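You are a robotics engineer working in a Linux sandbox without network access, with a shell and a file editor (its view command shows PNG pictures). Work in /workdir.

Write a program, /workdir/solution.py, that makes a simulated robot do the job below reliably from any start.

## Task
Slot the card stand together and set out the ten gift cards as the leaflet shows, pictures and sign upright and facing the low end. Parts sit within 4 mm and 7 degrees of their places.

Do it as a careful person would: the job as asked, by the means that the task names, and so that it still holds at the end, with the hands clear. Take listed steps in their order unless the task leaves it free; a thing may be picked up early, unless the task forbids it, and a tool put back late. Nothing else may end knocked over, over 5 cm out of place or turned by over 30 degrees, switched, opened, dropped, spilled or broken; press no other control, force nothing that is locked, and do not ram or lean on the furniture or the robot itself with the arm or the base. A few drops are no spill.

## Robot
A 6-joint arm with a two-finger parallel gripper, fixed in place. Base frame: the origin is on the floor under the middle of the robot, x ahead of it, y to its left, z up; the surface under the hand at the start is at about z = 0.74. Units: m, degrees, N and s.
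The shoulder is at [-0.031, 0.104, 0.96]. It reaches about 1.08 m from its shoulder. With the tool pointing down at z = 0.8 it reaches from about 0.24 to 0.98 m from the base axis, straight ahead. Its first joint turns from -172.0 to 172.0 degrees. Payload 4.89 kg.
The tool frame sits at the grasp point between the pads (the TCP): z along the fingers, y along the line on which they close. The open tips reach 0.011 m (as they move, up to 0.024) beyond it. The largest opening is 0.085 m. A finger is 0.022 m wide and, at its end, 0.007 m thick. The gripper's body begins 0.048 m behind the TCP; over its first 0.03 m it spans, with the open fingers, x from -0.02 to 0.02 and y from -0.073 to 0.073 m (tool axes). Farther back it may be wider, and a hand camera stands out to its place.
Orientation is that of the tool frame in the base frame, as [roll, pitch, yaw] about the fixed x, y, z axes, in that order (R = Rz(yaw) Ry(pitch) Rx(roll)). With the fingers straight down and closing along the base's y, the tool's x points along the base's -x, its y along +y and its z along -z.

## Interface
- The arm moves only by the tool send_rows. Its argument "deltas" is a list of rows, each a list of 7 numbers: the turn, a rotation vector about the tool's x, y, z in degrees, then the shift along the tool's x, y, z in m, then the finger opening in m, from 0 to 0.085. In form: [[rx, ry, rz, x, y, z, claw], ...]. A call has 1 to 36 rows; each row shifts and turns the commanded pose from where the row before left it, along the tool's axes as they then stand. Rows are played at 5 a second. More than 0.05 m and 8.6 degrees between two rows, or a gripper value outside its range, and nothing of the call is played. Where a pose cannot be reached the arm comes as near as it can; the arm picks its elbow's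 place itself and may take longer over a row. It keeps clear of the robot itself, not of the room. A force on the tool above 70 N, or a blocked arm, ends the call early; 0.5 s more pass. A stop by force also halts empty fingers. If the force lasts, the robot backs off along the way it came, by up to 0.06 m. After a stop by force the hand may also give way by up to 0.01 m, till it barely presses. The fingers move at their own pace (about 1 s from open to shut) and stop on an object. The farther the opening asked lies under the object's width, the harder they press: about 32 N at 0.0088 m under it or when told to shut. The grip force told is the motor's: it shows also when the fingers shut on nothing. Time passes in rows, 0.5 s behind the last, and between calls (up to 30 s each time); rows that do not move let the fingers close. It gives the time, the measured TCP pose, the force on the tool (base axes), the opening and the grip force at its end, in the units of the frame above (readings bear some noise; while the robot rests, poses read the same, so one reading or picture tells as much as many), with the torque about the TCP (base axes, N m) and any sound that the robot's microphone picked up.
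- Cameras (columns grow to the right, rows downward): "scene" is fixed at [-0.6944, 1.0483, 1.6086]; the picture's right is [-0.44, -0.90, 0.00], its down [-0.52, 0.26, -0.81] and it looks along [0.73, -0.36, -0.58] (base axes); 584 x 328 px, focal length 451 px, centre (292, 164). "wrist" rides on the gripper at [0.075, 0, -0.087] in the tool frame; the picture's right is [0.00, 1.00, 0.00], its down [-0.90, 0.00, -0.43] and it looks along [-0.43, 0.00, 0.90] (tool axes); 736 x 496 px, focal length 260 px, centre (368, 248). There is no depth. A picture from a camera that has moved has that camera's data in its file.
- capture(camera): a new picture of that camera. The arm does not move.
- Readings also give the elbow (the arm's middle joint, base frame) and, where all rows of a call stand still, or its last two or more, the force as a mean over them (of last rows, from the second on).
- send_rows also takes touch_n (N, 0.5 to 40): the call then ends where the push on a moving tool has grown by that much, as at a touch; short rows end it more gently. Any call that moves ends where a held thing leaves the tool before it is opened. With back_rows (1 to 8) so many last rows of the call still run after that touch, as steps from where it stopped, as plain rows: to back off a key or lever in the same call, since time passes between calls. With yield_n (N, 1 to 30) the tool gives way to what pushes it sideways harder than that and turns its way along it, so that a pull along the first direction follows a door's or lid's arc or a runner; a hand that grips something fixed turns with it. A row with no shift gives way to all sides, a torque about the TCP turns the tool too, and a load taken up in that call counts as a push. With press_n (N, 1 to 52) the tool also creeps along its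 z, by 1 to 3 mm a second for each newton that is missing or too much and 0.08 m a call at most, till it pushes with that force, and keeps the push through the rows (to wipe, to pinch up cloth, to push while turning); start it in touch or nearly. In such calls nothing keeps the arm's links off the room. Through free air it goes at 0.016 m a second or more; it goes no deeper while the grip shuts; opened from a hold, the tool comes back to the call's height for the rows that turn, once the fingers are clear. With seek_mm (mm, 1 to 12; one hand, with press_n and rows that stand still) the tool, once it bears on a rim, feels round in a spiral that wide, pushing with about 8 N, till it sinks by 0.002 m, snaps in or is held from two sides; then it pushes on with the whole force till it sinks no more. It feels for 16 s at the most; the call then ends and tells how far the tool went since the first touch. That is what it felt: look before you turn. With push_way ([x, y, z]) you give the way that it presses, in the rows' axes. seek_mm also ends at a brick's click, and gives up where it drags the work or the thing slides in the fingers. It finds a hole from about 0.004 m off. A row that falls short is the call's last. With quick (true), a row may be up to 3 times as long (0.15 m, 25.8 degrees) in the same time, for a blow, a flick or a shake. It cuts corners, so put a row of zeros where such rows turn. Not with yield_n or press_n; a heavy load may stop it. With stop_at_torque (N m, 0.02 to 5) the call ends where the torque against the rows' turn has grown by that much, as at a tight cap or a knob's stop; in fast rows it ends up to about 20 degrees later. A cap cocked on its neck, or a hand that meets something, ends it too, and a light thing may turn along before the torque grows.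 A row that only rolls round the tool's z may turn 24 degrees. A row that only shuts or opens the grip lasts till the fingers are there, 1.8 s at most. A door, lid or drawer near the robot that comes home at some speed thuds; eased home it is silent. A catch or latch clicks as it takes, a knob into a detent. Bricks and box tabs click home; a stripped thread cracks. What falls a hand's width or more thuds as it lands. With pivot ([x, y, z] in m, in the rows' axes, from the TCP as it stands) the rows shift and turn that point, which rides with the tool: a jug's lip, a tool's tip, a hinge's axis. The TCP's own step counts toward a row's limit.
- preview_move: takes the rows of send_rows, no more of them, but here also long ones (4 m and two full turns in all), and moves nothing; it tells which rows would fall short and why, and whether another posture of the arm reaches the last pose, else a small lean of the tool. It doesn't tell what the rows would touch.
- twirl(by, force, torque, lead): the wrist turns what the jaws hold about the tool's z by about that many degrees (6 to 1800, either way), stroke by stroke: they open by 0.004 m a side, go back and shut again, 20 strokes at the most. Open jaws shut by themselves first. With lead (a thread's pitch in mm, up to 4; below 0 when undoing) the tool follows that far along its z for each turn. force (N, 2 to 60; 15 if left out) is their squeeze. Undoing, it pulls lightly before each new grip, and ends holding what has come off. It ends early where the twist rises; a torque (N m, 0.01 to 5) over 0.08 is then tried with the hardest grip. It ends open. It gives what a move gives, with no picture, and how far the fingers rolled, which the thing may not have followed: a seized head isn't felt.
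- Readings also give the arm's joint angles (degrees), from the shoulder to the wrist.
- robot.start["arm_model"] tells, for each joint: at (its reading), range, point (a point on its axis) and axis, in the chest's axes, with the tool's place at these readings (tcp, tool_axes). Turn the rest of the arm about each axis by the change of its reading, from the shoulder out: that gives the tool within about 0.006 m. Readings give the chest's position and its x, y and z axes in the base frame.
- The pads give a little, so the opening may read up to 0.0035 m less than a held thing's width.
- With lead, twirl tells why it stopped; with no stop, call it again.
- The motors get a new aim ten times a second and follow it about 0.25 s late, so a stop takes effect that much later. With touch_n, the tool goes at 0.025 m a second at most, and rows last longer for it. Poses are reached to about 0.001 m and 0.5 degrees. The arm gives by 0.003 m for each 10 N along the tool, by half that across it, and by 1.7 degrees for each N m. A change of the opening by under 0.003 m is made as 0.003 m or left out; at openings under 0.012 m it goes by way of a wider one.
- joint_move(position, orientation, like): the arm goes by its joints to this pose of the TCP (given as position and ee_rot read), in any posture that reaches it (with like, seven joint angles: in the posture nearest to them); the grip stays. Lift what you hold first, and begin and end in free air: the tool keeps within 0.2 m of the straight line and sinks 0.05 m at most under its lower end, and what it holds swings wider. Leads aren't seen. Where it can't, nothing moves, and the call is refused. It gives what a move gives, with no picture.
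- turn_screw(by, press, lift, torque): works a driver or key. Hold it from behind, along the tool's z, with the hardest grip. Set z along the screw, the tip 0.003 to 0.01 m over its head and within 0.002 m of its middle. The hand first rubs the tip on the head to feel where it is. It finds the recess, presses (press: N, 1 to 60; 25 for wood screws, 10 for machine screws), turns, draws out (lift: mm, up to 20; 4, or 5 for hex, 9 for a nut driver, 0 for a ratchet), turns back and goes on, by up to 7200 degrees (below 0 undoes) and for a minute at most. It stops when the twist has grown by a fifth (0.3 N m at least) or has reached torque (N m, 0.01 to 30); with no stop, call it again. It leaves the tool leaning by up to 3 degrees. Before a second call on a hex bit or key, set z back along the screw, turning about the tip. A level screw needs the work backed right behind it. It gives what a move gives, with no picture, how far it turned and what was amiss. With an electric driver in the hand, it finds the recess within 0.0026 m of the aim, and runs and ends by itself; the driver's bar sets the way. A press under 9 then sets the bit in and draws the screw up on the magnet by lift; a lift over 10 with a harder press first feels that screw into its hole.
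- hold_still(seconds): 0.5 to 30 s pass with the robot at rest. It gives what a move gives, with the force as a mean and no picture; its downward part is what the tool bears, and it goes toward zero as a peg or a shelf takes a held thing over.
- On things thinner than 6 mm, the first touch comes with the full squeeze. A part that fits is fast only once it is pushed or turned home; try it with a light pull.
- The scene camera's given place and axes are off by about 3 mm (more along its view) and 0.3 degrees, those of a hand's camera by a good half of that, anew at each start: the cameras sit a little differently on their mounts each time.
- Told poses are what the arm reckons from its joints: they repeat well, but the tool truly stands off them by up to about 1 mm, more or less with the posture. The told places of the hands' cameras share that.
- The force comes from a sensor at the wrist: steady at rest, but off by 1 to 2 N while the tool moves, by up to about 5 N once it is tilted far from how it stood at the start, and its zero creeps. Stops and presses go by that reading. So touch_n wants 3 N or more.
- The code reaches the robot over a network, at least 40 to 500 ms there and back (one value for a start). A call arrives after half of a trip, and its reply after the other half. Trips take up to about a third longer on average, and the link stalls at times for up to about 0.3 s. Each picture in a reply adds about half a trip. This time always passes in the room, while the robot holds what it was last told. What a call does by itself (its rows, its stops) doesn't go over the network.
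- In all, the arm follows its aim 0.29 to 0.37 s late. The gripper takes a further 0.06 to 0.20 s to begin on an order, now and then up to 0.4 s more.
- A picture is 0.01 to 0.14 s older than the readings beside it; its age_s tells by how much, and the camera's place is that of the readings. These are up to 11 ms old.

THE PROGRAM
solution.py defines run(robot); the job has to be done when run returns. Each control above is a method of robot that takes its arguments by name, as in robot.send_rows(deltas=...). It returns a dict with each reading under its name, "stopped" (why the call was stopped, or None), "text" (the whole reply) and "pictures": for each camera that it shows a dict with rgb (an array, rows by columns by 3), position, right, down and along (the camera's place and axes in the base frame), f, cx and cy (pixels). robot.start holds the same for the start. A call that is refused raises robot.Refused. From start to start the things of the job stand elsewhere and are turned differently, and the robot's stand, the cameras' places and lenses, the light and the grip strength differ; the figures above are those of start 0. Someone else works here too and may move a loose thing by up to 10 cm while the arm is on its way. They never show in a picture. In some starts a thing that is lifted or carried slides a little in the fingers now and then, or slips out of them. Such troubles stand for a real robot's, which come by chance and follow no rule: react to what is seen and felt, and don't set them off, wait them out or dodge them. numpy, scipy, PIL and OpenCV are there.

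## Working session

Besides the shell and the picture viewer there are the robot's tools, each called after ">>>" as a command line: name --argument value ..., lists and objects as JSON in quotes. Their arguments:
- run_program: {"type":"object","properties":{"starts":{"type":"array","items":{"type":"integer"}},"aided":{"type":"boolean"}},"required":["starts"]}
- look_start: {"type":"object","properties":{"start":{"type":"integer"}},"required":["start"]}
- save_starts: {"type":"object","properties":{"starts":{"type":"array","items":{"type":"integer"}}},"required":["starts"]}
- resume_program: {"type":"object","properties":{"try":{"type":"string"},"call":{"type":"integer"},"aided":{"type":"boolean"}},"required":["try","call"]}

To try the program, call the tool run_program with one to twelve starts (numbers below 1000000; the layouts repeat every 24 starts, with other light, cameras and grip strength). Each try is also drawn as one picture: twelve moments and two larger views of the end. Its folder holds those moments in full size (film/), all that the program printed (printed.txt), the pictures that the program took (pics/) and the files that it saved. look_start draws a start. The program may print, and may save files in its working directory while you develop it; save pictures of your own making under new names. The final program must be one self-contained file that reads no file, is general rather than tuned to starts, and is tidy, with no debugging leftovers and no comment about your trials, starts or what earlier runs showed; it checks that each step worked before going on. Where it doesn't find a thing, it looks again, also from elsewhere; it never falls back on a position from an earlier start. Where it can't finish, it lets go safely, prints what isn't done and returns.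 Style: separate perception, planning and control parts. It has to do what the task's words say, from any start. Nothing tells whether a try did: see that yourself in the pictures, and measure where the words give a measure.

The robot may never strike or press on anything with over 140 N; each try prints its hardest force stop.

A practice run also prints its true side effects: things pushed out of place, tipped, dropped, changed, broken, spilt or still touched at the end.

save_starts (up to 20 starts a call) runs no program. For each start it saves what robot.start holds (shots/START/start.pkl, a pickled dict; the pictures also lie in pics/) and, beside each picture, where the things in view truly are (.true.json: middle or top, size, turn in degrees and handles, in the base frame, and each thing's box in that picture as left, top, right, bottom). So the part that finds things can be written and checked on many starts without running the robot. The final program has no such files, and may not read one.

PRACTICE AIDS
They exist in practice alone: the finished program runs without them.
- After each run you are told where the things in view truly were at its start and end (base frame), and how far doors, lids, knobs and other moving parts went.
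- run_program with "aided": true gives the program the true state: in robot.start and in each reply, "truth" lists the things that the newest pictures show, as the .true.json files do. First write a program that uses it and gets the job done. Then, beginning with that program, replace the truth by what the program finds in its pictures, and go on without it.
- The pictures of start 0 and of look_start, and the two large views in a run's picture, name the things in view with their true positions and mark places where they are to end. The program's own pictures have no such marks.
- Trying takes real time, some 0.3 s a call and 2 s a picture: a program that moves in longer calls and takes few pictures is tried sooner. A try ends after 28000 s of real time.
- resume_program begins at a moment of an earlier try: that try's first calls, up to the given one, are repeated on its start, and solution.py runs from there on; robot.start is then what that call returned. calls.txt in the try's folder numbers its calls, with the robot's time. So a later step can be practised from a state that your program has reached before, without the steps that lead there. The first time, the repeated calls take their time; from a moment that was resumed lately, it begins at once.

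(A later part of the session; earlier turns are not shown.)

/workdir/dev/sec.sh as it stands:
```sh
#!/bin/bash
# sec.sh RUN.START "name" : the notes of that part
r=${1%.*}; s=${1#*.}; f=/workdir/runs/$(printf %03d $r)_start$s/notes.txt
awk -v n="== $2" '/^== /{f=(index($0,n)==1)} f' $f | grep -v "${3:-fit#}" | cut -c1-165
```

>>> run_program --starts '[22,23,24,25,26,27,28,29,30,31,36,39]' --aided true

```text
start 22: the program ran to its end; ended at 675 s after 288 calls; force stops 0; side effects: none; picture: runs/023_start22/film.png
truly, at the start (base frame, m): stepped side middle [0.115, 0.564, 0.814], turned -135.0 degrees; stepped side middle [0.239, 0.44, 0.814], turned 45.0 degrees; three slot rail middle [0.432, 0.395, 0.765], turned 45.0 degrees; four slot rail middle [0.472, 0.356, 0.765], turned 45.0 degrees; socket rail middle [0.37, 0.405, 0.765], turned -140.0 degrees; pink gift card middle [0.06, 0.859, 0.802], turned -45.0 degrees; green gift card middle [0.043, 0.7, 0.802], turned -45.0 degrees; yellow gift card middle [0.104, 0.903, 0.802], turned -45.0 degrees; blue gift card middle [-0.001, 0.657, 0.802], turned -45.0 degrees; purple gift card middle [0.016, 0.815, 0.802], turned -45.0 degrees; orange gift card middle [0.174, 0.832, 0.802], turned -45.0 degrees; teal gift card middle [-0.072, 0.727, 0.802], turned -45.0 degrees; red gift card middle [0.131, 0.788, 0.802], turned -45.0 degrees; black gift card middle [-0.028, 0.771, 0.802], turned -45.0 degrees; white gift card middle [0.087, 0.744, 0.802], turned -45.0 degrees; stand sign middle [0.469, 0.271, 0.775], turned -135.0 degrees
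truly, at the end (base frame, m): stepped side middle [0.23, 0.695, 0.814], turned -45.0 degrees; stepped side middle [0.371, 0.554, 0.814], turned -45.0 degrees; three slot rail middle [0.268, 0.591, 0.785], turned 135.0 degrees; four slot rail middle [0.301, 0.625, 0.827], turned -45.0 degrees; socket rail middle [0.334, 0.658, 0.869], turned -45.0 degrees; pink gift card middle [0.221, 0.641, 0.826], turned -45.0 degrees; green gift card middle [0.27, 0.593, 0.826], turned -45.0 degrees; yellow gift card middle [0.318, 0.543, 0.826], turned -45.0 degrees; blue gift card middle [0.229, 0.698, 0.868], turned -45.0 degrees; purple gift card middle [0.278, 0.65, 0.868], turned -45.0 degrees; orange gift card middle [0.327, 0.601, 0.868], turned -45.0 degrees; teal gift card middle [0.375, 0.553, 0.868], turned -45.0 degrees; red gift card middle [0.287, 0.707, 0.91], turned -45.0 degrees; black gift card middle [0.335, 0.659, 0.91], turned -45.0 degrees; white gift card middle [0.384, 0.611, 0.91], turned -45.0 degrees; stand sign middle [0.24, 0.566, 0.775], turned -45.0 degrees
not done: []
calls 288 views 66 real 1329

start 23: the program ran to its end; ended at 1323 s after 464 calls; force stops 0; side effects: none; picture: runs/023_start23/film.png
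truly, at the start (base frame, m): stepped side middle [0.15, 0.6, 0.814], turned -135.0 degrees; stepped side middle [0.274, 0.475, 0.814], turned 45.0 degrees; three slot rail middle [0.467, 0.431, 0.765], turned 45.0 degrees; four slot rail middle [0.507, 0.391, 0.765], turned 45.0 degrees; socket rail middle [0.428, 0.47, 0.765], turned 45.0 degrees; pink gift card middle [0.095, 0.894, 0.802], turned -45.0 degrees; green gift card middle [0.078, 0.736, 0.802], turned -45.0 degrees; yellow gift card middle [0.139, 0.938, 0.802], turned -45.0 degrees; blue gift card middle [0.034, 0.692, 0.802], turned -45.0 degrees; purple gift card middle [0.051, 0.85, 0.802], turned -45.0 degrees; orange gift card middle [0.21, 0.867, 0.802], turned -45.0 degrees; teal gift card middle [-0.036, 0.763, 0.802], turned -45.0 degrees; red gift card middle [0.166, 0.823, 0.802], turned -45.0 degrees; black gift card middle [0.007, 0.806, 0.802], turned -45.0 degrees; white gift card middle [0.122, 0.78, 0.802], turned -45.0 degrees; stand sign middle [0.504, 0.306, 0.775], turned -135.0 degrees
truly, at the end (base frame, m): stepped side middle [0.265, 0.731, 0.814], turned -45.0 degrees; stepped side middle [0.407, 0.59, 0.814], turned -45.0 degrees; three slot rail middle [0.303, 0.628, 0.785], turned 135.0 degrees; four slot rail middle [0.336, 0.661, 0.827], turned -45.0 degrees; socket rail middle [0.37, 0.694, 0.869], turned 135.0 degrees; pink gift card middle [0.256, 0.678, 0.826], turned -45.0 degrees; green gift card middle [0.304, 0.629, 0.826], turned -45.0 degrees; yellow gift card middle [0.352, 0.58, 0.826], turned -45.0 degrees; blue gift card middle [0.264, 0.735, 0.868], turned -45.0 degrees; purple gift card middle [0.312, 0.687, 0.868], turned -45.0 degrees; orange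 gift card middle [0.362, 0.638, 0.868], turned -45.0 degrees; teal gift card middle [0.41, 0.589, 0.868], turned -45.0 degrees; red gift card middle [0.322, 0.744, 0.91], turned -45.0 degrees; black gift card middle [0.37, 0.695, 0.91], turned -45.0 degrees; white gift card middle [0.42, 0.646, 0.91], turned -45.0 degrees; stand sign middle [0.276, 0.602, 0.775], turned -45.0 degrees
right side: it slipped out of the fingers
red card: it slipped out of the fingers
purple card: it slipped out of the fingers
orange card: it slipped out of the fingers
teal card: it slipped out of the fingers
not done: []
calls 464 views 107 real 2198

start 24: the program ran to its end; ended at 680 s after 306 calls; force stops 0; side effects: none; picture: runs/023_start24/film.png
truly, at the start (base frame, m): stepped side middle [0.15, 0.6, 0.814], turned -135.0 degrees; stepped side middle [0.274, 0.475, 0.814], turned 45.0 degrees; three slot rail middle [0.467, 0.431, 0.765], turned 45.0 degrees; four slot rail middle [0.507, 0.391, 0.765], turned 45.0 degrees; socket rail middle [0.428, 0.47, 0.765], turned 45.0 degrees; pink gift card middle [0.095, 0.894, 0.802], turned -45.0 degrees; green gift card middle [0.078, 0.736, 0.802], turned -45.0 degrees; yellow gift card middle [0.139, 0.938, 0.802], turned -45.0 degrees; blue gift card middle [0.034, 0.692, 0.802], turned -45.0 degrees; purple gift card middle [0.051, 0.85, 0.802], turned -45.0 degrees; orange gift card middle [0.21, 0.867, 0.802], turned -45.0 degrees; teal gift card middle [-0.036, 0.763, 0.802], turned -45.0 degrees; red gift card middle [0.166, 0.823, 0.802], turned -45.0 degrees; black gift card middle [0.007, 0.806, 0.802], turned -45.0 degrees; white gift card middle [0.122, 0.78, 0.802], turned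 -45.0 degrees; stand sign middle [0.504, 0.306, 0.775], turned -135.0 degrees
truly, at the end (base frame, m): stepped side middle [0.265, 0.73, 0.814], turned -45.0 degrees; stepped side middle [0.407, 0.589, 0.814], turned -45.0 degrees; three slot rail middle [0.303, 0.627, 0.785], turned 135.0 degrees; four slot rail middle [0.335, 0.66, 0.827], turned -45.0 degrees; socket rail middle [0.369, 0.693, 0.869], turned 135.0 degrees; pink gift card middle [0.255, 0.676, 0.826], turned -45.0 degrees; green gift card middle [0.304, 0.627, 0.826], turned -45.0 degrees; yellow gift card middle [0.354, 0.58, 0.826], turned -45.0 degrees; blue gift card middle [0.263, 0.734, 0.868], turned -45.0 degrees; purple gift card middle [0.311, 0.684, 0.868], turned -45.0 degrees; orange gift card middle [0.361, 0.637, 0.868], turned -45.0 degrees; teal gift card middle [0.411, 0.588, 0.868], turned -45.0 degrees; red gift card middle [0.321, 0.743, 0.91], turned -45.0 degrees; black gift card middle [0.37, 0.695, 0.91], turned -45.0 degrees; white gift card middle [0.419, 0.645, 0.91], turned -45.0 degrees; stand sign middle [0.276, 0.601, 0.775], turned -45.0 degrees
not done: []
calls 306 views 68 real 1410

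start 25: the program ran to its end; ended at 682 s after 301 calls; force stops 0; side effects: none; picture: runs/023_start25/film.png
truly, at the start (base frame, m): stepped side middle [0.221, 0.6, 0.814], turned -135.0 degrees; stepped side middle [0.345, 0.475, 0.814], turned 45.0 degrees; three slot rail middle [0.538, 0.431, 0.765], turned 45.0 degrees; four slot rail middle [0.578, 0.391, 0.765], turned 45.0 degrees; socket rail middle [0.499, 0.47, 0.765], turned 45.0 degrees; pink gift card middle [0.166, 0.894, 0.802], turned -45.0 degrees; green gift card middle [0.149, 0.736, 0.802], turned -45.0 degrees; yellow gift card middle [0.21, 0.938, 0.802], turned -45.0 degrees; blue gift card middle [0.105, 0.692, 0.802], turned -45.0 degrees; purple gift card middle [0.122, 0.85, 0.802], turned -45.0 degrees; orange gift card middle [0.28, 0.867, 0.802], turned -45.0 degrees; teal gift card middle [0.034, 0.763, 0.802], turned -45.0 degrees; red gift card middle [0.237, 0.823, 0.802], turned -45.0 degrees; black gift card middle [0.078, 0.806, 0.802], turned -45.0 degrees; white gift card middle [0.193, 0.78, 0.802], turned -45.0 degrees; stand sign middle [0.575, 0.306, 0.775], turned -135.0 degrees
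truly, at the end (base frame, m): stepped side middle [0.336, 0.73, 0.814], turned -45.0 degrees; stepped side middle [0.477, 0.589, 0.814], turned -45.0 degrees; three slot rail middle [0.373, 0.626, 0.785], turned -45.0 degrees; four slot rail middle [0.406, 0.659, 0.827], turned -45.0 degrees; socket rail middle [0.439, 0.693, 0.869], turned 135.0 degrees; pink gift card middle [0.326, 0.676, 0.826], turned -45.0 degrees; green gift card middle [0.375, 0.628, 0.826], turned -45.0 degrees; yellow gift card middle [0.423, 0.578, 0.826], turned -45.0 degrees; blue gift card middle [0.335, 0.734, 0.868], turned -45.0 degrees; purple gift card middle [0.382, 0.683, 0.868], turned -45.0 degrees; orange gift card middle [0.432, 0.636, 0.868], turned -45.0 degrees; teal gift card middle [0.481, 0.588, 0.868], turned -45.0 degrees; red gift card middle [0.392, 0.743, 0.91], turned -45.0 degrees; black gift card middle [0.44, 0.694, 0.91], turned -45.0 degrees; white gift card middle [0.49, 0.645, 0.91], turned -45.0 degrees; stand sign middle [0.346, 0.601, 0.775], turned -45.0 degrees
not done: []
calls 301 views 68 real 1358

start 26: the program ran to its end; ended at 670 s after 292 calls; force stops 0; side effects: none; picture: runs/023_start26/film.png
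truly, at the start (base frame, m): stepped side middle [0.185, 0.564, 0.814], turned -135.0 degrees; stepped side middle [0.31, 0.44, 0.814], turned 45.0 degrees; three slot rail middle [0.503, 0.395, 0.765], turned 45.0 degrees; four slot rail middle [0.542, 0.356, 0.765], turned 45.0 degrees; socket rail middle [0.463, 0.435, 0.765], turned 45.0 degrees; pink gift card middle [0.131, 0.859, 0.802], turned -45.0 degrees; green gift card middle [0.114, 0.7, 0.802], turned -45.0 degrees; yellow gift card middle [0.174, 0.903, 0.802], turned -45.0 degrees; blue gift card middle [0.07, 0.656, 0.802], turned -45.0 degrees; purple gift card middle [0.087, 0.815, 0.802], turned -45.0 degrees; orange gift card middle [0.245, 0.832, 0.802], turned -45.0 degrees; teal gift card middle [-0.001, 0.727, 0.802], turned -45.0 degrees; red gift card middle [0.201, 0.788, 0.802], turned -45.0 degrees; black gift card middle [0.043, 0.771, 0.802], turned -45.0 degrees; white gift card middle [0.157, 0.744, 0.802], turned -45.0 degrees; stand sign middle [0.54, 0.271, 0.775], turned -135.0 degrees
truly, at the end (base frame, m): stepped side middle [0.3, 0.695, 0.814], turned -45.0 degrees; stepped side middle [0.442, 0.554, 0.814], turned -45.0 degrees; three slot rail middle [0.338, 0.591, 0.785], turned -45.0 degrees; four slot rail middle [0.371, 0.624, 0.827], turned -45.0 degrees; socket rail middle [0.404, 0.657, 0.869], turned 135.0 degrees; pink gift card middle [0.29, 0.642, 0.826], turned -45.0 degrees; green gift card middle [0.339, 0.592, 0.826], turned -45.0 degrees; yellow gift card middle [0.388, 0.543, 0.826], turned -45.0 degrees; blue gift card middle [0.298, 0.699, 0.868], turned -45.0 degrees; purple gift card middle [0.348, 0.649, 0.868], turned -45.0 degrees; orange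 gift card middle [0.397, 0.602, 0.868], turned -45.0 degrees; teal gift card middle [0.445, 0.553, 0.868], turned -45.0 degrees; red gift card middle [0.357, 0.708, 0.91], turned -45.0 degrees; black gift card middle [0.403, 0.658, 0.91], turned -45.0 degrees; white gift card middle [0.454, 0.61, 0.91], turned -45.0 degrees; stand sign middle [0.312, 0.565, 0.775], turned -45.0 degrees
not done: []
calls 292 views 66 real 1324

start 27: the program ran to its end; ended at 836 s after 336 calls; force stops 0; side effects: none; picture: runs/023_start27/film.png
truly, at the start (base frame, m): stepped side middle [0.291, 0.6, 0.814], turned -135.0 degrees; stepped side middle [0.416, 0.475, 0.814], turned 45.0 degrees; three slot rail middle [0.609, 0.431, 0.765], turned 45.0 degrees; four slot rail middle [0.648, 0.391, 0.765], turned 45.0 degrees; socket rail middle [0.569, 0.47, 0.765], turned 45.0 degrees; pink gift card middle [0.237, 0.894, 0.802], turned -45.0 degrees; green gift card middle [0.22, 0.736, 0.802], turned -45.0 degrees; yellow gift card middle [0.28, 0.938, 0.802], turned -45.0 degrees; blue gift card middle [0.176, 0.692, 0.802], turned -45.0 degrees; purple gift card middle [0.193, 0.85, 0.802], turned -45.0 degrees; orange gift card middle [0.351, 0.867, 0.802], turned -45.0 degrees; teal gift card middle [0.105, 0.763, 0.802], turned -45.0 degrees; red gift card middle [0.307, 0.823, 0.802], turned -45.0 degrees; black gift card middle [0.149, 0.806, 0.802], turned -45.0 degrees; white gift card middle [0.263, 0.78, 0.802], turned -45.0 degrees; stand sign middle [0.646, 0.306, 0.775], turned -135.0 degrees
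truly, at the end (base frame, m): stepped side middle [0.406, 0.731, 0.814], turned -45.0 degrees; stepped side middle [0.548, 0.589, 0.814], turned -45.0 degrees; three slot rail middle [0.444, 0.627, 0.785], turned -45.0 degrees; four slot rail middle [0.477, 0.661, 0.827], turned -45.0 degrees; socket rail middle [0.51, 0.693, 0.869], turned -45.0 degrees; pink gift card middle [0.397, 0.677, 0.826], turned -45.0 degrees; green gift card middle [0.445, 0.628, 0.826], turned -45.0 degrees; yellow gift card middle [0.494, 0.579, 0.826], turned -45.0 degrees; blue gift card middle [0.405, 0.735, 0.868], turned -45.0 degrees; purple gift card middle [0.454, 0.686, 0.868], turned -45.0 degrees; orange gift card middle [0.502, 0.638, 0.868], turned -45.0 degrees; teal gift card middle [0.551, 0.588, 0.868], turned -45.0 degrees; red gift card middle [0.464, 0.744, 0.91], turned -45.0 degrees; black gift card middle [0.511, 0.695, 0.91], turned -45.0 degrees; white gift card middle [0.56, 0.646, 0.91], turned -45.0 degrees; stand sign middle [0.418, 0.6, 0.775], turned -45.0 degrees
three slot rail: it is not where it should be
not done: []
calls 336 views 75 real 1521

start 28: the program ran to its end; ended at 1874 s after 611 calls; force stops 0; side effects: none; picture: runs/023_start28/film.png
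truly, at the start (base frame, m): stepped side middle [0.53, 0.418, 0.814], turned -180.0 degrees; stepped side middle [0.53, 0.242, 0.814], turned 0.0 degrees; three slot rail middle [0.635, 0.074, 0.765], turned 0.0 degrees; four slot rail middle [0.698, 0.022, 0.765], turned -175.0 degrees; socket rail middle [0.635, 0.13, 0.765], turned 0.0 degrees; pink gift card middle [0.7, 0.665, 0.802], turned -90.0 degrees; green gift card middle [0.576, 0.565, 0.802], turned -90.0 degrees; yellow gift card middle [0.762, 0.665, 0.802], turned -90.0 degrees; blue gift card middle [0.514, 0.565, 0.802], turned -90.0 degrees; purple gift card middle [0.638, 0.665, 0.802], turned -90.0 degrees; orange gift card middle [0.762, 0.565, 0.802], turned -90.0 degrees; teal gift card middle [0.514, 0.665, 0.802], turned -90.0 degrees; red gift card middle [0.7, 0.565, 0.802], turned -90.0 degrees; black gift card middle [0.575, 0.665, 0.802], turned -90.0 degrees; white gift card middle [0.638, 0.565, 0.802], turned -90.0 degrees; stand sign middle [0.573, -0.04, 0.775], turned -180.0 degrees
truly, at the end (base frame, m): stepped side middle [0.705, 0.43, 0.814], turned -90.0 degrees; stepped side middle [0.705, 0.23, 0.814], turned -90.0 degrees; three slot rail middle [0.658, 0.33, 0.785], turned 90.0 degrees; four slot rail middle [0.705, 0.33, 0.827], turned -90.0 degrees; socket rail middle [0.752, 0.33, 0.869], turned 90.0 degrees; pink gift card middle [0.66, 0.399, 0.826], turned -90.0 degrees; green gift card middle [0.66, 0.33, 0.826], turned -90.0 degrees; yellow gift card middle [0.66, 0.261, 0.826], turned -90.0 degrees; blue gift card middle [0.707, 0.433, 0.868], turned -90.0 degrees; purple gift card middle [0.703, 0.364, 0.868], turned -90.0 degrees; orange gift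 card middle [0.707, 0.295, 0.868], turned -90.0 degrees; teal gift card middle [0.707, 0.227, 0.868], turned -90.0 degrees; red gift card middle [0.755, 0.399, 0.91], turned -90.0 degrees; black gift card middle [0.752, 0.33, 0.91], turned -90.0 degrees; white gift card middle [0.755, 0.261, 0.91], turned -90.0 degrees; stand sign middle [0.62, 0.33, 0.775], turned -90.0 degrees
right side: it is not where it should be
right side: it is not where it should be
socket rail: it is not where it should be
left butterfly: it is not where it should be
left butterfly: it was not found
left butterfly: it was not found
left butterfly: it was not found
not done: ['left butterfly']
calls 611 views 172 real 2870

start 29: the program ran to its end; ended at 832 s after 340 calls; force stops 0; side effects: none; picture: runs/023_start29/film.png
truly, at the start (base frame, m): stepped side middle [0.115, 0.635, 0.814], turned -135.0 degrees; stepped side middle [0.239, 0.511, 0.814], turned 45.0 degrees; three slot rail middle [0.432, 0.466, 0.765], turned 45.0 degrees; four slot rail middle [0.472, 0.426, 0.765], turned 45.0 degrees; socket rail middle [0.392, 0.506, 0.765], turned 45.0 degrees; pink gift card middle [0.06, 0.93, 0.802], turned -45.0 degrees; green gift card middle [0.043, 0.771, 0.802], turned -45.0 degrees; yellow gift card middle [0.104, 0.973, 0.802], turned -45.0 degrees; blue gift card middle [-0.001, 0.727, 0.802], turned -45.0 degrees; purple gift card middle [0.016, 0.886, 0.802], turned -45.0 degrees; orange gift card middle [0.174, 0.903, 0.802], turned -45.0 degrees; teal gift card middle [-0.072, 0.798, 0.802], turned -45.0 degrees; red gift card middle [0.131, 0.859, 0.802], turned -45.0 degrees; black gift card middle [-0.028, 0.842, 0.802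], turned -45.0 degrees; white gift card middle [0.087, 0.815, 0.802], turned -45.0 degrees; stand sign middle [0.469, 0.342, 0.775], turned -135.0 degrees
truly, at the end (base frame, m): stepped side middle [0.229, 0.766, 0.814], turned -45.0 degrees; stepped side middle [0.371, 0.624, 0.814], turned -45.0 degrees; three slot rail middle [0.266, 0.662, 0.785], turned 135.0 degrees; four slot rail middle [0.299, 0.695, 0.827], turned 135.0 degrees; socket rail middle [0.333, 0.728, 0.869], turned 135.0 degrees; pink gift card middle [0.219, 0.712, 0.826], turned -45.0 degrees; green gift card middle [0.267, 0.661, 0.826], turned -45.0 degrees; yellow gift card middle [0.315, 0.612, 0.826], turned -45.0 degrees; blue gift card middle [0.229, 0.77, 0.868], turned -45.0 degrees; purple gift card middle [0.277, 0.721, 0.868], turned -45.0 degrees; orange gift card middle [0.325, 0.672, 0.868], turned -45.0 degrees; teal gift card middle [0.374, 0.624, 0.868], turned -45.0 degrees; red gift card middle [0.286, 0.779, 0.91], turned -45.0 degrees; black gift card middle [0.335, 0.73, 0.91], turned -45.0 degrees; white gift card middle [0.382, 0.679, 0.91], turned -45.0 degrees; stand sign middle [0.24, 0.636, 0.775], turned -45.0 degrees
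not done: []
calls 340 views 72 real 1661

start 30: the program ran to its end; ended at 2322 s after 711 calls; force stops 0; side effects: none; picture: runs/023_start30/film.png
truly, at the start (base frame, m): stepped side middle [0.185, 0.564, 0.814], turned -135.0 degrees; stepped side middle [0.31, 0.44, 0.814], turned 45.0 degrees; three slot rail middle [0.503, 0.395, 0.765], turned 45.0 degrees; four slot rail middle [0.542, 0.356, 0.765], turned 45.0 degrees; socket rail middle [0.463, 0.435, 0.765], turned 45.0 degrees; pink gift card middle [0.131, 0.859, 0.802], turned -45.0 degrees; green gift card middle [0.114, 0.7, 0.802], turned -45.0 degrees; yellow gift card middle [0.174, 0.903, 0.802], turned -45.0 degrees; blue gift card middle [0.07, 0.656, 0.802], turned -45.0 degrees; purple gift card middle [0.087, 0.815, 0.802], turned -45.0 degrees; orange gift card middle [0.245, 0.832, 0.802], turned -45.0 degrees; teal gift card middle [-0.001, 0.727, 0.802], turned -45.0 degrees; red gift card middle [0.201, 0.788, 0.802], turned -45.0 degrees; black gift card middle [0.043, 0.771, 0.802], turned -45.0 degrees; white gift card middle [0.157, 0.744, 0.802], turned -45.0 degrees; stand sign middle [0.54, 0.271, 0.775], turned -135.0 degrees
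truly, at the end (base frame, m): stepped side middle [0.3, 0.695, 0.814], turned -45.0 degrees; stepped side middle [0.442, 0.554, 0.814], turned -45.0 degrees; three slot rail middle [0.337, 0.591, 0.785], turned -45.0 degrees; four slot rail middle [0.371, 0.625, 0.827], turned -45.0 degrees; socket rail middle [0.5, 0.45, 0.767], turned 59.0 degrees; pink gift card middle [0.289, 0.641, 0.826], turned -45.0 degrees; green gift card middle [0.339, 0.592, 0.826], turned -45.0 degrees; yellow gift card middle [0.387, 0.544, 0.826], turned -45.0 degrees; blue gift card middle [0.299, 0.698, 0.868], turned -45.0 degrees; purple gift card middle [0.348, 0.65, 0.868], turned -45.0 degrees; orange gift card middle [0.397, 0.601, 0.868], turned -45.0 degrees; teal gift card middle [0.445, 0.553, 0.868], turned -45.0 degrees; red gift card middle [0.202, 0.789, 0.802], turned -45.0 degrees; black gift card middle [0.044, 0.772, 0.802], turned -45.0 degrees; white gift card middle [0.159, 0.745, 0.802], turned -45.0 degrees; stand sign middle [0.539, 0.27, 0.775], turned -135.0 degrees
socket rail: it slipped out of the fingers
socket rail: the fingers did not close on it
socket rail: the fingers did not close on it
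socket rail: the fingers did not close on it
socket rail: the fingers did not close on it
socket rail: the fingers did not close on it
socket rail: the fingers did not close on it
three slot rail: it has moved
three slot rail: its notches do not take the sides
sign: the fingers met something on their way to it
sign: the fingers met something on their way to it
sign: the fingers met something on their way to it
sign: the fingers met something on their way to it
sign: the fingers met something on their way to it
sign: the fingers met something on their way to it
socket rail: the fingers did not close on it
socket rail: the fingers did not close on it
socket rail: the fingers did not close on it
socket rail: the fingers did not close on it
socket rail: the fingers did not close on it
not done: ['socket rail', 'red card', 'black card', 'white card', 'left butterfly', 'right butterfly', 'sign']
calls 711 views 180 real 3268

start 31: the program ran to its end; ended at 786 s after 336 calls; force stops 0; side effects: none; picture: runs/023_start31/film.png
truly, at the start (base frame, m): stepped side middle [0.256, 0.564, 0.814], turned -135.0 degrees; stepped side middle [0.38, 0.44, 0.814], turned 45.0 degrees; three slot rail middle [0.573, 0.395, 0.765], turned 45.0 degrees; four slot rail middle [0.613, 0.356, 0.765], turned 45.0 degrees; socket rail middle [0.534, 0.435, 0.765], turned 45.0 degrees; pink gift card middle [0.201, 0.859, 0.802], turned -45.0 degrees; green gift card middle [0.184, 0.7, 0.802], turned -45.0 degrees; yellow gift card middle [0.245, 0.903, 0.802], turned -45.0 degrees; blue gift card middle [0.14, 0.656, 0.802], turned -45.0 degrees; purple gift card middle [0.157, 0.815, 0.802], turned -45.0 degrees; orange gift card middle [0.316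, 0.832, 0.802], turned -45.0 degrees; teal gift card middle [0.07, 0.727, 0.802], turned -45.0 degrees; red gift card middle [0.272, 0.788, 0.802], turned -45.0 degrees; black gift card middle [0.113, 0.771, 0.802], turned -45.0 degrees; white gift card middle [0.228, 0.744, 0.802], turned -45.0 degrees; stand sign middle [0.61, 0.271, 0.775], turned -135.0 degrees
truly, at the end (base frame, m): stepped side middle [0.371, 0.695, 0.814], turned -45.0 degrees; stepped side middle [0.513, 0.554, 0.814], turned -45.0 degrees; three slot rail middle [0.409, 0.591, 0.785], turned -45.0 degrees; four slot rail middle [0.442, 0.624, 0.827], turned -45.0 degrees; socket rail middle [0.476, 0.658, 0.869], turned -45.0 degrees; pink gift card middle [0.361, 0.641, 0.826], turned -45.0 degrees; green gift card middle [0.41, 0.592, 0.826], turned -45.0 degrees; yellow gift card middle [0.459, 0.544, 0.826], turned -45.0 degrees; blue gift card middle [0.37, 0.699, 0.868], turned -45.0 degrees; purple gift card middle [0.42, 0.649, 0.868], turned -45.0 degrees; orange gift card middle [0.468, 0.601, 0.868], turned -45.0 degrees; teal gift card middle [0.517, 0.553, 0.868], turned -45.0 degrees; red gift card middle [0.428, 0.707, 0.91], turned -45.0 degrees; black gift card middle [0.476, 0.659, 0.91], turned -45.0 degrees; white gift card middle [0.526, 0.61, 0.91], turned -45.0 degrees; stand sign middle [0.382, 0.565, 0.775], turned -45.0 degrees
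blue card: it slipped out of the fingers
left butterfly: it slipped out of the fingers
not done: ['left butterfly']
calls 336 views 79 real 1540

start 36: the program ran to its end; ended at 1856 s after 522 calls; force stops 1, the hardest at 120 N; side effects: none; picture: runs/023_start36/film.png
truly, at the start (base frame, m): stepped side middle [0.291, 0.6, 0.814], turned -135.0 degrees; stepped side middle [0.416, 0.475, 0.814], turned 45.0 degrees; three slot rail middle [0.609, 0.431, 0.765], turned 45.0 degrees; four slot rail middle [0.648, 0.391, 0.765], turned 45.0 degrees; socket rail middle [0.569, 0.47, 0.765], turned 45.0 degrees; pink gift card middle [0.237, 0.894, 0.802], turned -45.0 degrees; green gift card middle [0.22, 0.736, 0.802], turned -45.0 degrees; yellow gift card middle [0.28, 0.938, 0.802], turned -45.0 degrees; blue gift card middle [0.176, 0.692, 0.802], turned -45.0 degrees; purple gift card middle [0.193, 0.85, 0.802], turned -45.0 degrees; orange gift card middle [0.351, 0.867, 0.802], turned -45.0 degrees; teal gift card middle [0.105, 0.763, 0.802], turned -45.0 degrees; red gift card middle [0.307, 0.823, 0.802], turned -45.0 degrees; black gift card middle [0.149, 0.806, 0.802], turned -45.0 degrees; white gift card middle [0.263, 0.78, 0.802], turned -45.0 degrees; stand sign middle [0.646, 0.306, 0.775], turned -135.0 degrees
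truly, at the end (base frame, m): stepped side middle [0.406, 0.731, 0.814], turned -45.0 degrees; stepped side middle [0.484, 0.522, 0.771], turned 45.0 degrees; three slot rail middle [0.609, 0.431, 0.765], turned 45.0 degrees; four slot rail middle [0.648, 0.391, 0.765], turned 45.0 degrees; socket rail middle [0.569, 0.47, 0.765], turned 45.0 degrees; pink gift card middle [0.238, 0.895, 0.802], turned -45.0 degrees; green gift card middle [0.221, 0.737, 0.802], turned -45.0 degrees; yellow gift card middle [0.282, 0.939, 0.802], turned -45.0 degrees; blue gift card middle [0.177, 0.693, 0.802], turned -45.0 degrees; purple gift card middle [0.194, 0.851, 0.802], turned -45.0 degrees; orange gift card middle [0.352, 0.868, 0.802], turned -45.0 degrees; teal gift card middle [0.106, 0.764, 0.802], turned -45.0 degrees; red gift card middle [0.308, 0.825, 0.802], turned -45.0 degrees; black gift card middle [0.15, 0.808, 0.802], turned -45.0 degrees; white gift card middle [0.265, 0.781, 0.802], turned -45.0 degrees; stand sign middle [0.658, 0.292, 0.766], turned 45.0 degrees
right side: it slipped out of the fingers
right side: the fingers did not close on it
sign: it does not go in
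sign: it does not go in
sign: it slipped out of the fingers
sign: it slipped out of the fingers
sign: it slipped out of the fingers
sign: it is not where it should be
not done: ['right side', 'socket rail', 'four slot rail', 'three slot rail', 'red card', 'black card', 'white card', 'blue card', 'purple card', 'orange card', 'teal card', 'pink card', 'green card', 'yellow card', 'left butterfly', 'right butterfly', 'sign']
calls 522 views 96 real 3275

start 39: the program ran to its end; ended at 730 s after 322 calls; force stops 0; side effects: none; picture: runs/023_start39/film.png
truly, at the start (base frame, m): stepped side middle [0.185, 0.635, 0.814], turned -135.0 degrees; stepped side middle [0.31, 0.511, 0.814], turned 45.0 degrees; three slot rail middle [0.503, 0.466, 0.765], turned 45.0 degrees; four slot rail middle [0.542, 0.426, 0.765], turned 45.0 degrees; socket rail middle [0.463, 0.506, 0.765], turned 45.0 degrees; pink gift card middle [0.131, 0.93, 0.802], turned -45.0 degrees; green gift card middle [0.114, 0.771, 0.802], turned -45.0 degrees; yellow gift card middle [0.174, 0.973, 0.802], turned -45.0 degrees; blue gift card middle [0.07, 0.727, 0.802], turned -45.0 degrees; purple gift card middle [0.087, 0.886, 0.802], turned -45.0 degrees; orange gift card middle [0.245, 0.903, 0.802], turned -45.0 degrees; teal gift card middle [-0.001, 0.798, 0.802], turned -45.0 degrees; red gift card middle [0.201, 0.859, 0.802], turned -45.0 degrees; black gift card middle [0.043, 0.842, 0.802], turned -45.0 degrees; white gift card middle [0.157, 0.815, 0.802], turned -45.0 degrees; stand sign middle [0.54, 0.342, 0.775], turned -135.0 degrees
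truly, at the end (base frame, m): stepped side middle [0.3, 0.766, 0.814], turned -45.0 degrees; stepped side middle [0.441, 0.625, 0.814], turned -45.0 degrees; three slot rail middle [0.337, 0.663, 0.785], turned 135.0 degrees; four slot rail middle [0.371, 0.696, 0.827], turned -45.0 degrees; socket rail middle [0.404, 0.729, 0.869], turned 135.0 degrees; pink gift card middle [0.289, 0.713, 0.826], turned -45.0 degrees; green gift card middle [0.338, 0.664, 0.826], turned -45.0 degrees; yellow gift card middle [0.387, 0.615, 0.826], turned -45.0 degrees; blue gift card middle [0.3, 0.771, 0.868], turned -45.0 degrees; purple gift card middle [0.348, 0.721, 0.868], turned -45.0 degrees; orange gift card middle [0.396, 0.673, 0.868], turned -45.0 degrees; teal gift card middle [0.445, 0.624, 0.868], turned -45.0 degrees; red gift card middle [0.357, 0.779, 0.91], turned -45.0 degrees; black gift card middle [0.406, 0.73, 0.91], turned -45.0 degrees; white gift card middle [0.455, 0.681, 0.91], turned -45.0 degrees; stand sign middle [0.311, 0.636, 0.775], turned -45.0 degrees
not done: []
calls 322 views 72 real 1453
```

```bash
cd /workdir && cat /tmp/sim/b8.out; dev/sec.sh 23.28 "right side" | head -70; echo ------; dev/sec.sh 23.28 "left butterfly" | head -60
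```

```text
Topper 1 failed of 60
Card 14 failed of 160
== right side move call 33
   recognise right side v 12 edges 0.85 0.75 evidence 0.96
      truth-belief [-0.62  0.32  0.22] yaw -90.2 tilt 0 believed 0.0
   grasp [ 10.    -0.    60.15   0.   180.     0.  ] 30.0 way [-0.    0.01 18.  ] 1 False
   gripped 5.8999999999999995 [ 0.6 -0.3  0.1]
   lifted 5.8999999999999995
      truth-belief [-26.67  -0.14 -24.75] yaw -90.0 tilt 10 believed 0.3
      ASTRAY [ 0.14 -0.3  -3.57  0.2   0.11  0.06]
   feel 43 [ 0.  0. -8.] -> [ 0.69 -0.23 30.86] F [ 0.4 -0.3  0.2]
   feel 45 [ 0.  -7.5 -3.5] -> [ 0.79 -7.24 39.64] F [-0.1  0.1  0.4]
   feel 47 [ 0.  0. -8.] -> [ 0.24  0.11 -0.48] F [0.4 0.1 0.2]
   recognise right side v 14 edges 0.30 0.19 evidence 0.49
PRINT right side: it is not where it should be
== right side search call 54
   FOUND#0 right side v 15 call 62 mid [100.  -0.  39.] normal slant 90 edges 0.88 evidence 0.85 TRUE [([-100.0, 10.0, 47.0], 0), ([100.0, -19.0, 53.0], 10)]
      audit left side edges 0.81 evidence 0.68 [ 0.19  0.2  -0.33 -0.19 -0.11 -0.1 ]
      audit socket rail edges 0.89 evidence 0.95 [ 0.35 -0.13  0.53 -0.45 -0.06  0.06]
      audit four slot rail edges 0.93 evidence 0.69 [ 0.27 -1.28 -0.67 -0.41  0.02  0.07]
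      audit three slot rail edges 0.93 evidence 0.90 [ 0.41  0.02  0.64 -0.37 -0.01  0.01]
      audit red card edges 0.82 evidence 0.54 [ 0.22 -0.25  0.   -0.31  0.06 -0.21]
      audit orange card edges 0.78 evidence 0.58 [-0.06 -0.33 -0.11 -0.54  0.04 -0.09]
      audit left butterfly edges 0.95 evidence 0.04 [-0.32 -0.19  0.07 -0.24  0.1  -0.45]
      audit right butterfly edges 0.90 evidence 0.03 [-0.48 -1.22  0.44  0.03 -0.18 -0.43]
      audit sign edges 1.00 evidence -0.15 [-0.72  0.54  0.42  0.22 -0.08 -0.2 ]
== right side retrieve call 62
   grasp [ -0.    -0.    52.65   0.   180.     0.  ] 20.0 way [ 0.  0. 18.] 1 True
   gripped 5.8999999999999995 [ 0.4 -0.2  0. ]
   lifted 5.8999999999999995
   stand [-108.01 -124.     -3.5     0.      0.      0.  ] -8.592990582998206e-31 -8.592990582998206e-31
   lowered True 0.6885970920823183
   gripped 5.8999999999999995 [0.7 0.1 0. ]
   feel 73 [ 0.  0. -8.] -> [ 1.85 -0.02  5.25] F [ 2.2 -0.   0.3]
   feel 75 [ 0.  -7.5 -3.5] -> [-1.15 -7.77  8.18] F [0.2 0.4 0.8]
   feel 77 [ 0.  0. -8.] -> [ 1.5  -0.22  5.2 ] F [2.2 0.3 0.1]
   feel 78 [-0.8  0.  -8. ] -> [1.15 0.18 5.67] F [ 3.6 -0.3  2.2]
   feel 79 [ 0.8  0.  -8. ] -> [ 2.55 -0.22  4.27] F [ 3.6 -0.2  1.6]
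   feel 80 [-1.6  0.  -8. ] -> [-1.13  0.53  2.87] F [0.3 0.1 0.9]
   feel 81 [ 1.6  0.  -8. ] -> [0.92 0.03 2.41] F [-0.1  0.3  0.8]
   feel 82 [ 0.  -0.7 -8. ] -> [-0.28 -0.77  2.31] F [0.3 0.5 1. ]
   feel 83 [ 0.   0.7 -8. ] -> [-0.28  0.53  2.51] F [0.1 0.6 0.9]
   feel 84 [-0.8 -0.7 -8. ] -> [-1.48 -0.67  2.61] F [0.5 0.6 0.8]
   feel 85 [-0.8  0.7 -8. ] -> [-1.58  0.73  2.61] F [0.8 0.2 0.7]
   feel 86 [ 0.8 -0.7 -8. ] -> [ 0.72 -0.27  2.51] F [0.3 0.5 1.1]
   feel 87 [ 0.8  0.7 -8. ] -> [0.42 0.68 2.51] F [ 0.6 -0.2  0.9]
   feel 88 [-2.4  0.  -8. ] -> [-2.88  0.33  2.71] F [0.  0.3 0.5]
   feel 90 [ 0.  -7.5 -3.5] -> [-1.18 -7.37  9.3 ] F [-0.1  0.4  0.2]
   feel 92 [ 2.4  0.  -8. ] -> [2.86 0.17 1.3 ] F [0.1 0.5 0.9]
   recognise right side v 19 edges 0.32 0.30 evidence 0.85
PRINT right side: it is not where it should be
== right side search call 99
   FOUND#1 right side v 20 call 108 mid [ -73. -164.   39.] normal slant 90 edges 0.93 evidence 0.78 TRUE [([-100.0, 10.0, 47.0], 0), ([-92.0, -166.0, 52.0], 5)]
      audit left side edges 0.87 evidence 0.56 [-0.08 -0.04 -0.07 -0.32 -0.18 -0.2 ]
      audit socket rail edges 0.94 evidence 0.86 [ 0.66  0.31  0.38 -0.36 -0.03 -0.06]
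      audit four slot rail edges 0.85 evidence 0.66 [ 0.81 -0.3  -0.26 -0.53  0.1   0.12]
      audit three slot rail edges 0.98 evidence 0.82 [ 0.88 -0.27 -0.1  -0.71 -0.01 -0.21]
      audit red card edges 0.82 evidence 1.20 [ 0.31  0.1   0.27  0.12 -0.46  0.09]
      audit black card edges 0.65 evidence 0.55 [ 0.59 -0.    0.97 -0.72  0.65 -0.24]
      audit white card edges 0.59 evidence 0.98 [ 0.42  0.6   0.32  0.39 -0.63  0.1 ]
      audit blue card edges 0.55 evidence 0.91 [ 0.28  0.29  0.38  0.36 -0.19  0.18]
      audit purple card edges 0.78 evidence 0.60 [ 0.56 -0.45  0.12 -1.77 -0.03 -0.05]
      audit teal card edges 0.78 evidence 0.90 [ 0.33 -0.37  0.74 -1.82 -0.03 -0.13]
      audit green card edges 0.66 evidence 1.05 [ 0.49  0.49  0.56 -0.07 -1.13 -0.25]
      audit left butterfly edges 0.84 evidence 0.15 [-0.5   0.12  0.09 -0.35 -0.03 -0.31]
== right side retrieve call 108
   grasp [  0.     0.    52.65 180.     0.     0.  ] 20.0 way [-0.03 -1.51 17.94] 1 True
   gripped 5.8999999999999995 [ 0.1 -0.2  0.4]
   lifted 5.8999999999999995
   stand [-108.01 -124.     -3.5     0.      0.      0.  ] -0.0 -0.0
   lowered True 0.08597857114034468
   gripped 5.8999999999999995 [0.2 0.2 0. ]
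------
== left butterfly move call 369
   recognise left butterfly v 76 edges 0.86 0.83 evidence 0.73
   grasp [  0.     0.    89.15 180.     0.     0.  ] 30.0 way [-0.    0.01 18.  ] 1 False
   gripped 5.8999999999999995 [ 0.4 -0.8  0. ]
   lifted 5.8999999999999995
   feel 379 [ 0.  0. -8.] -> [ 0.09  0.08 21.11] F [0.3 0.1 2.9]
   feel 381 [ 0.  -7.5  1. ] -> [-0.23 -7.12 21.21] F [0.4 0.8 0.3]
   feel 383 [ 0.  0. -8.] -> [-0.11 -0.22 12.6 ] F [ 0.4 -0.   1.4]
   feel 384 [-0.7  0.  -8. ] -> [-0.71 -0.29 12.9 ] F [0.6 0.1 1.2]
   feel 385 [ 0.  -0.7 -8. ] -> [ 0.09 -0.82 12.7 ] F [0.4 0.4 1.4]
   feel 386 [ 0.   0.7 -8. ] -> [-0.84  0.78 10.4 ] F [-0.1  0.4  3.2]
   feel 387 [ 0.7  0.  -8. ] -> [-0.04  0.48 10.  ] F [ 0.2 -0.1  3. ]
   feel 388 [-0.7 -0.7 -8. ] -> [-0.91 -0.52 11.9 ] F [0.6 0.1 0.5]
   feel 389 [-0.7  0.7 -8. ] -> [-0.41  0.68 12.  ] F [0.7 0.6 0.9]
   feel 390 [ 0.7 -0.7 -8. ] -> [ 0.02 -0.79  8.1 ] F [ 0.4 -0.3  3.4]
   feel 391 [ 0.7  0.7 -8. ] -> [-0.37  0.88 10.4 ] F [0.6 0.2 3.1]
   feel 392 [-1.4  0.  -8. ] -> [-2.15  0.18  8.7 ] F [ 0.3 -0.1  3.3]
   feel 393 [ 0.  -1.4 -8. ] -> [-0.08 -1.12  6.6 ] F [0.4 0.1 3. ]
      ASTRAY [ 0.03 -0.08  1.6   0.   -0.06  0.01]
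   recognise left butterfly v 78 edges 0.17 0.10 evidence -0.85
PRINT left butterfly: it is not where it should be
== left butterfly search call 399
   FOUND#3 left butterfly v 79 call 407 mid [-4.  1. 33.] normal slant 102 edges 0.62 evidence -0.16 TRUE []
   FOUND#4 left butterfly v 83 call 415 mid [-24.  11.  87.] normal slant 93 edges 0.68 evidence -0.51 TRUE []
   FOUND#5 left butterfly v 87 call 424 mid [-56. -74.   5.] normal slant 95 edges 0.75 evidence -0.06 TRUE []
   FOUND#6 left butterfly v 91 call 432 mid [-269. -122.   15.] normal slant 76 edges 0.44 evidence -0.26 TRUE []
   FOUND#7 left butterfly v 95 call 440 mid [ 95. 219.  19.] normal slant 122 edges 0.70 evidence -0.39 TRUE []
   FOUND#8 left butterfly v 99 call 448 mid [ 26. -74.   6.] normal slant 87 edges 0.69 evidence -0.19 TRUE []
   FOUND#9 left butterfly v 103 call 456 mid [ 36. -79.  10.] normal slant 95 edges 0.57 evidence -0.07 TRUE []
PRINT left butterfly: it was not found
== left butterfly search call 458
   FOUND#10 left butterfly v 107 call 466 mid [-56. -38.  53.] normal slant 83 edges 0.59 evidence -0.28 TRUE []
   FOUND#11 left butterfly v 111 call 474 mid [-64. -34.  50.] normal slant 85 edges 0.66 evidence -0.19 TRUE []
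   FOUND#12 left butterfly v 115 call 483 mid [-29. -75.  12.] normal slant 87 edges 0.72 evidence -0.25 TRUE []
   FOUND#13 left butterfly v 119 call 491 mid [-257.   -3.   16.] normal slant 44 edges 0.61 evidence -0.26 TRUE []
   FOUND#14 left butterfly v 123 call 499 mid [ 80. 200.  24.] normal slant 118 edges 0.73 evidence -0.24 TRUE []
   FOUND#15 left butterfly v 127 call 507 mid [  83. -166.    8.] normal slant 79 edges 0.61 evidence -0.17 TRUE []
   FOUND#16 left butterfly v 131 call 515 mid [ 30. -73.   3.] normal slant 86 edges 0.61 evidence -0.04 TRUE []
PRINT left butterfly: it was not found
== left butterfly search call 517
   FOUND#17 left butterfly v 135 call 525 mid [-31. -46.  57.] normal slant 81 edges 0.72 evidence -0.38 TRUE []
   FOUND#18 left butterfly v 139 call 533 mid [-65. -34.  50.] normal slant 95 edges 0.74 evidence -0.21 TRUE []
   FOUND#19 left butterfly v 143 call 542 mid [-49. -68.  22.] normal slant 94 edges 0.59 evidence -0.23 TRUE []
   FOUND#20 left butterfly v 147 call 550 mid [-68. -84.  16.] normal slant 128 edges 0.43 evidence 0.06 TRUE []
   FOUND#21 left butterfly v 151 call 558 mid [ 82. 201.  22.] normal slant 90 edges 0.60 evidence -0.25 TRUE []
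   FOUND#22 left butterfly v 155 call 566 mid [-22. -74.   6.] normal slant 86 edges 0.56 evidence -0.13 TRUE []
   FOUND#23 left butterfly v 159 call 574 mid [ 50. -77.   3.] normal slant 53 edges 0.52 evidence 0.01 TRUE []
PRINT left butterfly: it was not found
```

```bash
cd /workdir && dev/sec.sh 23.31 "left butterfly" | head -40; tail -12 runs/023_start31/notes.txt | cut -c1-170
```

```text
== left butterfly move call 270
   recognise left butterfly v 61 edges 0.84 0.82 evidence 0.71
   grasp [  0.     0.    89.15 180.     0.     0.  ] 30.0 way [-0.  0. 18.] 1 False
   gripped 6.1000000000000005 [0.  0.1 0.2]
   lifted 6.1000000000000005
   CALL 277 stopped: stopped in row 25: the held thing left the tool; the commanded pose is now the measured one []
PRINT left butterfly: it slipped out of the fingers
== left butterfly search call 279
   FOUND#1 left butterfly v 62 call 287 mid [-213. -152.   -2.] normal slant 152 edges 0.83 evidence 0.94 TRUE []
   FOUND#2 left butterfly v 66 call 296 mid [-213. -152.   -2.] normal slant 29 edges 0.90 evidence 0.96 TRUE []
      audit three slot rail edges 0.84 evidence 0.29 [-0.03  0.75  0.    0.35  0.12 -0.1 ]
      audit blue card edges 0.89 evidence 0.82 [ 0.18  0.05  0.56 -0.19  0.09 -0.04]
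      audit pink card edges 0.95 evidence 0.89 [-0.18  0.46  0.15  0.1   0.05 -0.03]
      audit green card edges 0.88 evidence 0.53 [-0.03  0.22  0.22 -0.34 -0.07 -0.  ]
NO PLAN left butterfly [-163.11 -136.93   -6.61   54.89  -66.84  -36.29]
      audit white card edges 0.86 evidence 0.37 [-0.37 -0.31  0.07 -0.75 -0.37 -0.05]
      audit blue card edges 0.89 evidence 0.78 [ 0.01 -0.39  0.06 -0.59  0.21 -0.14]
      audit purple card edges 0.90 evidence 0.89 [ 0.52 -0.04  1.06  0.56 -0.21 -0.26]
      audit orange card edges 0.87 evidence 0.74 [ 0.59 -0.71  2.1   0.27 -0.15 -0.32]
      audit teal card edges 0.82 evidence 0.66 [ 0.02 -0.63  1.07 -0.41  0.08 -0.07]
      audit pink card edges 0.87 evidence 0.78 [-0.43 -0.73  0.64 -0.46  0.17 -0.22]
      audit green card edges 0.97 evidence 1.17 [-0.37 -0.97 -0.07 -0.88  0.04 -0.35]
      audit yellow card edges 0.83 evidence 0.89 [ 0.15 -0.62  0.7  -0.57 -0.11 -0.01]
      audit left butterfly edges 0.89 evidence 0.93 [ 0.21 -0.39  0.02 -0.21  0.32 -0.17]
      audit sign edges 0.87 evidence 0.69 [-0.03  0.57  0.42  1.32 -0.15 -0.01]
PRINT not done: ['left butterfly']
PRINT calls 336 views 79 real 1540
```

```bash
cd /workdir && cat dev/lg.py | head -50; cat dev/mont.py dev/ov.py; ls runs/023_start31 runs/023_start31/film | head -30
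```

```text
"""helpers to load a run's log"""
import sys,glob,pickle; sys.path.insert(0,'/workdir/dev')
from core import *
import core; core.note=lambda *a:None
np.set_printoptions(precision=2,suppress=True,linewidth=200)
def loadrun(n):
    D=glob.glob('/workdir/runs/%03d_%s'%(int(str(n).split('.')[0]),'start'+str(n).split('.')[1] if '.' in str(n) else '*'))[0]; L=pickle.load(open(D+'/log.pkl','rb'))
    class VS:
        def __getitem__(s,i):
            v=View.__new__(View); v.__dict__.update(L['views'][i]); v.rgb=cv2.imread(f'{D}/v{i:03d}.png')[...,::-1].copy(); v.white=L['views'][i].get('white',white_of(v.rgb)); return v
        def __len__(s): return len(L['views'])
    return L,VS()
def rectify(v,frame,ur,vr,s=8,grid=10,gain=1.3):
    "frame's x-z plane"
    U,V=np.meshgrid(np.arange(ur[0],ur[1],1/s),np.arange(vr[1],vr[0],-1/s))
    q=v.project(apply(frame,np.stack([U,0*U,V],-1)))[0].astype(np.float32)
    im=cv2.convertScaleAbs(cv2.remap(v.rgb[...,::-1].copy(),q[...,0],q[...,1],cv2.INTER_CUBIC),alpha=gain); ov=im.copy()
    if grid:
        for a in range(int(np.ceil(ur[0]/grid))*grid,int(ur[1]),grid):
            x=int((a-ur[0])*s); cv2.line(ov,(x,0),(x,im.shape[0]),(255,255,0),1)
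            for i in (im,ov): cv2.putText(i,str(a),(x+2,12),0,0.4,(0,0,255),1)
        for a in range(int(np.ceil(vr[0]/grid))*grid,int(vr[1]),grid):
            y=int((vr[1]-a)*s); cv2.line(ov,(0,y),(im.shape[1],y),(255,255,0),1)
            for i in (im,ov): cv2.putText(i,str(a),(2,y-2),0,0.4,(0,0,255),1)
    return cv2.addWeighted(im,0.7,ov,0.3,0)
def overlay(v,shape,pose,solids=(),s=3,pad=25,gain=1.3,size=None):
    m=EdgeMarks(v,shape,pose,solids).match(2)
    allp=v.project(apply(pose,np.r_[shape.start,shape.end]))[0]
    P=m.pixels if len(m.pixels)>3 else allp
    lo=np.clip(P.min(0)-pad,0,None).astype(int); hi=np.minimum(P.max(0)+pad,v.rgb.shape[1::-1]).astype(int)
    if size: s=min(size[0]/(hi-lo)[0],size[1]/(hi-lo)[1])
    im=cv2.convertScaleAbs(cv2.resize(v.rgb[lo[1]:hi[1],lo[0]:hi[0],::-1],None,fx=s,fy=s,interpolation=cv2.INTER_CUBIC),alpha=gain)
    r=m.misfit(pose)
    for p,e in zip(m.pixels,r):
        cv2.circle(im,tuple(np.round(((p-lo+.5)*s-.5)*16).astype(int)),20,(0,255,0) if abs(e)<.9 else (0,0,255),-1,cv2.LINE_AA,4)
    if size:
        out=np.zeros((size[1],size[0],3),np.uint8); im=im[:size[1],:size[0]]; out[:im.shape[0],:im.shape[1]]=im; im=out
    return im
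def save(ims,cols=99,name='a'):
    h=max(i.shape[0] for i in ims); 
    rows=[np.hstack([np.pad(i,((0,h-i.shape[0]),(0,2),(0,0))) for i in ims[k:k+cols]]) for k in range(0,len(ims),cols)]
    w=max(r.shape[1] for r in rows)
    cv2.imwrite(f'/workdir/view/{name}.png',np.vstack([np.pad(r,((0,2),(0,w-r.shape[1]),(0,0))) for r in rows]))
import pickle,cv2,numpy as np,sys
D=sys.argv[1]; names=sys.argv[2].split(','); cols=int(sys.argv[3]) if len(sys.argv)>3 else 3
sc=float(sys.argv[4]) if len(sys.argv)>4 else 1
ims=[]
for n in names:
    im=pickle.load(open(f'{D}/{n}.pkl','rb'))['rgb'][...,::-1].copy()
    if sc!=1: im=cv2.resize(im,None,fx=sc,fy=sc,interpolation=cv2.INTER_AREA if sc<1 else cv2.INTER_CUBIC)
    cv2.putText(im,n,(5,25),0,0.8,(0,0,255),2); ims.append(im)
while len(ims)%cols: ims.append(ims[0]*0)
cv2.imwrite('/workdir/view/m.png',np.vstack([np.hstack(ims[i:i+cols]) for i in range(0,len(ims),cols)]))
"""ov.py RUN fit,fit,.. [cols] : overlays of logged fits"""
from lg import *
L,V=loadrun(sys.argv[1]); ims=[]
for i in map(int,sys.argv[2].split(',')):
    f=L['fits'][i]; sh=globals().get(f['shape']) or RAILS[f['shape']]
    for vi in f['views']:
        im=overlay(V[vi],sh,f['pose'],f['solids'],size=(int(sys.argv[4]) if len(sys.argv)>4 else 360,640)); cv2.putText(im,f'#{i} v{vi}',(3,18),0,0.6,(0,255,255),2); ims.append(im)
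save(ims,int(sys.argv[3]) if len(sys.argv)>3 else 4)
runs/023_start31:
calls.txt
film
film.png
log.pkl
notes.txt
pics
printed.txt
solution.py
v000.png
v001.png
v002.png
v003.png
v004.png
v005.png
v006.png
v007.png
v008.png
v009.png
v010.png
v011.png
v012.png
v013.png
v014.png
v015.png
v016.png
v017.png
v018.png
v019.png
v020.png
```

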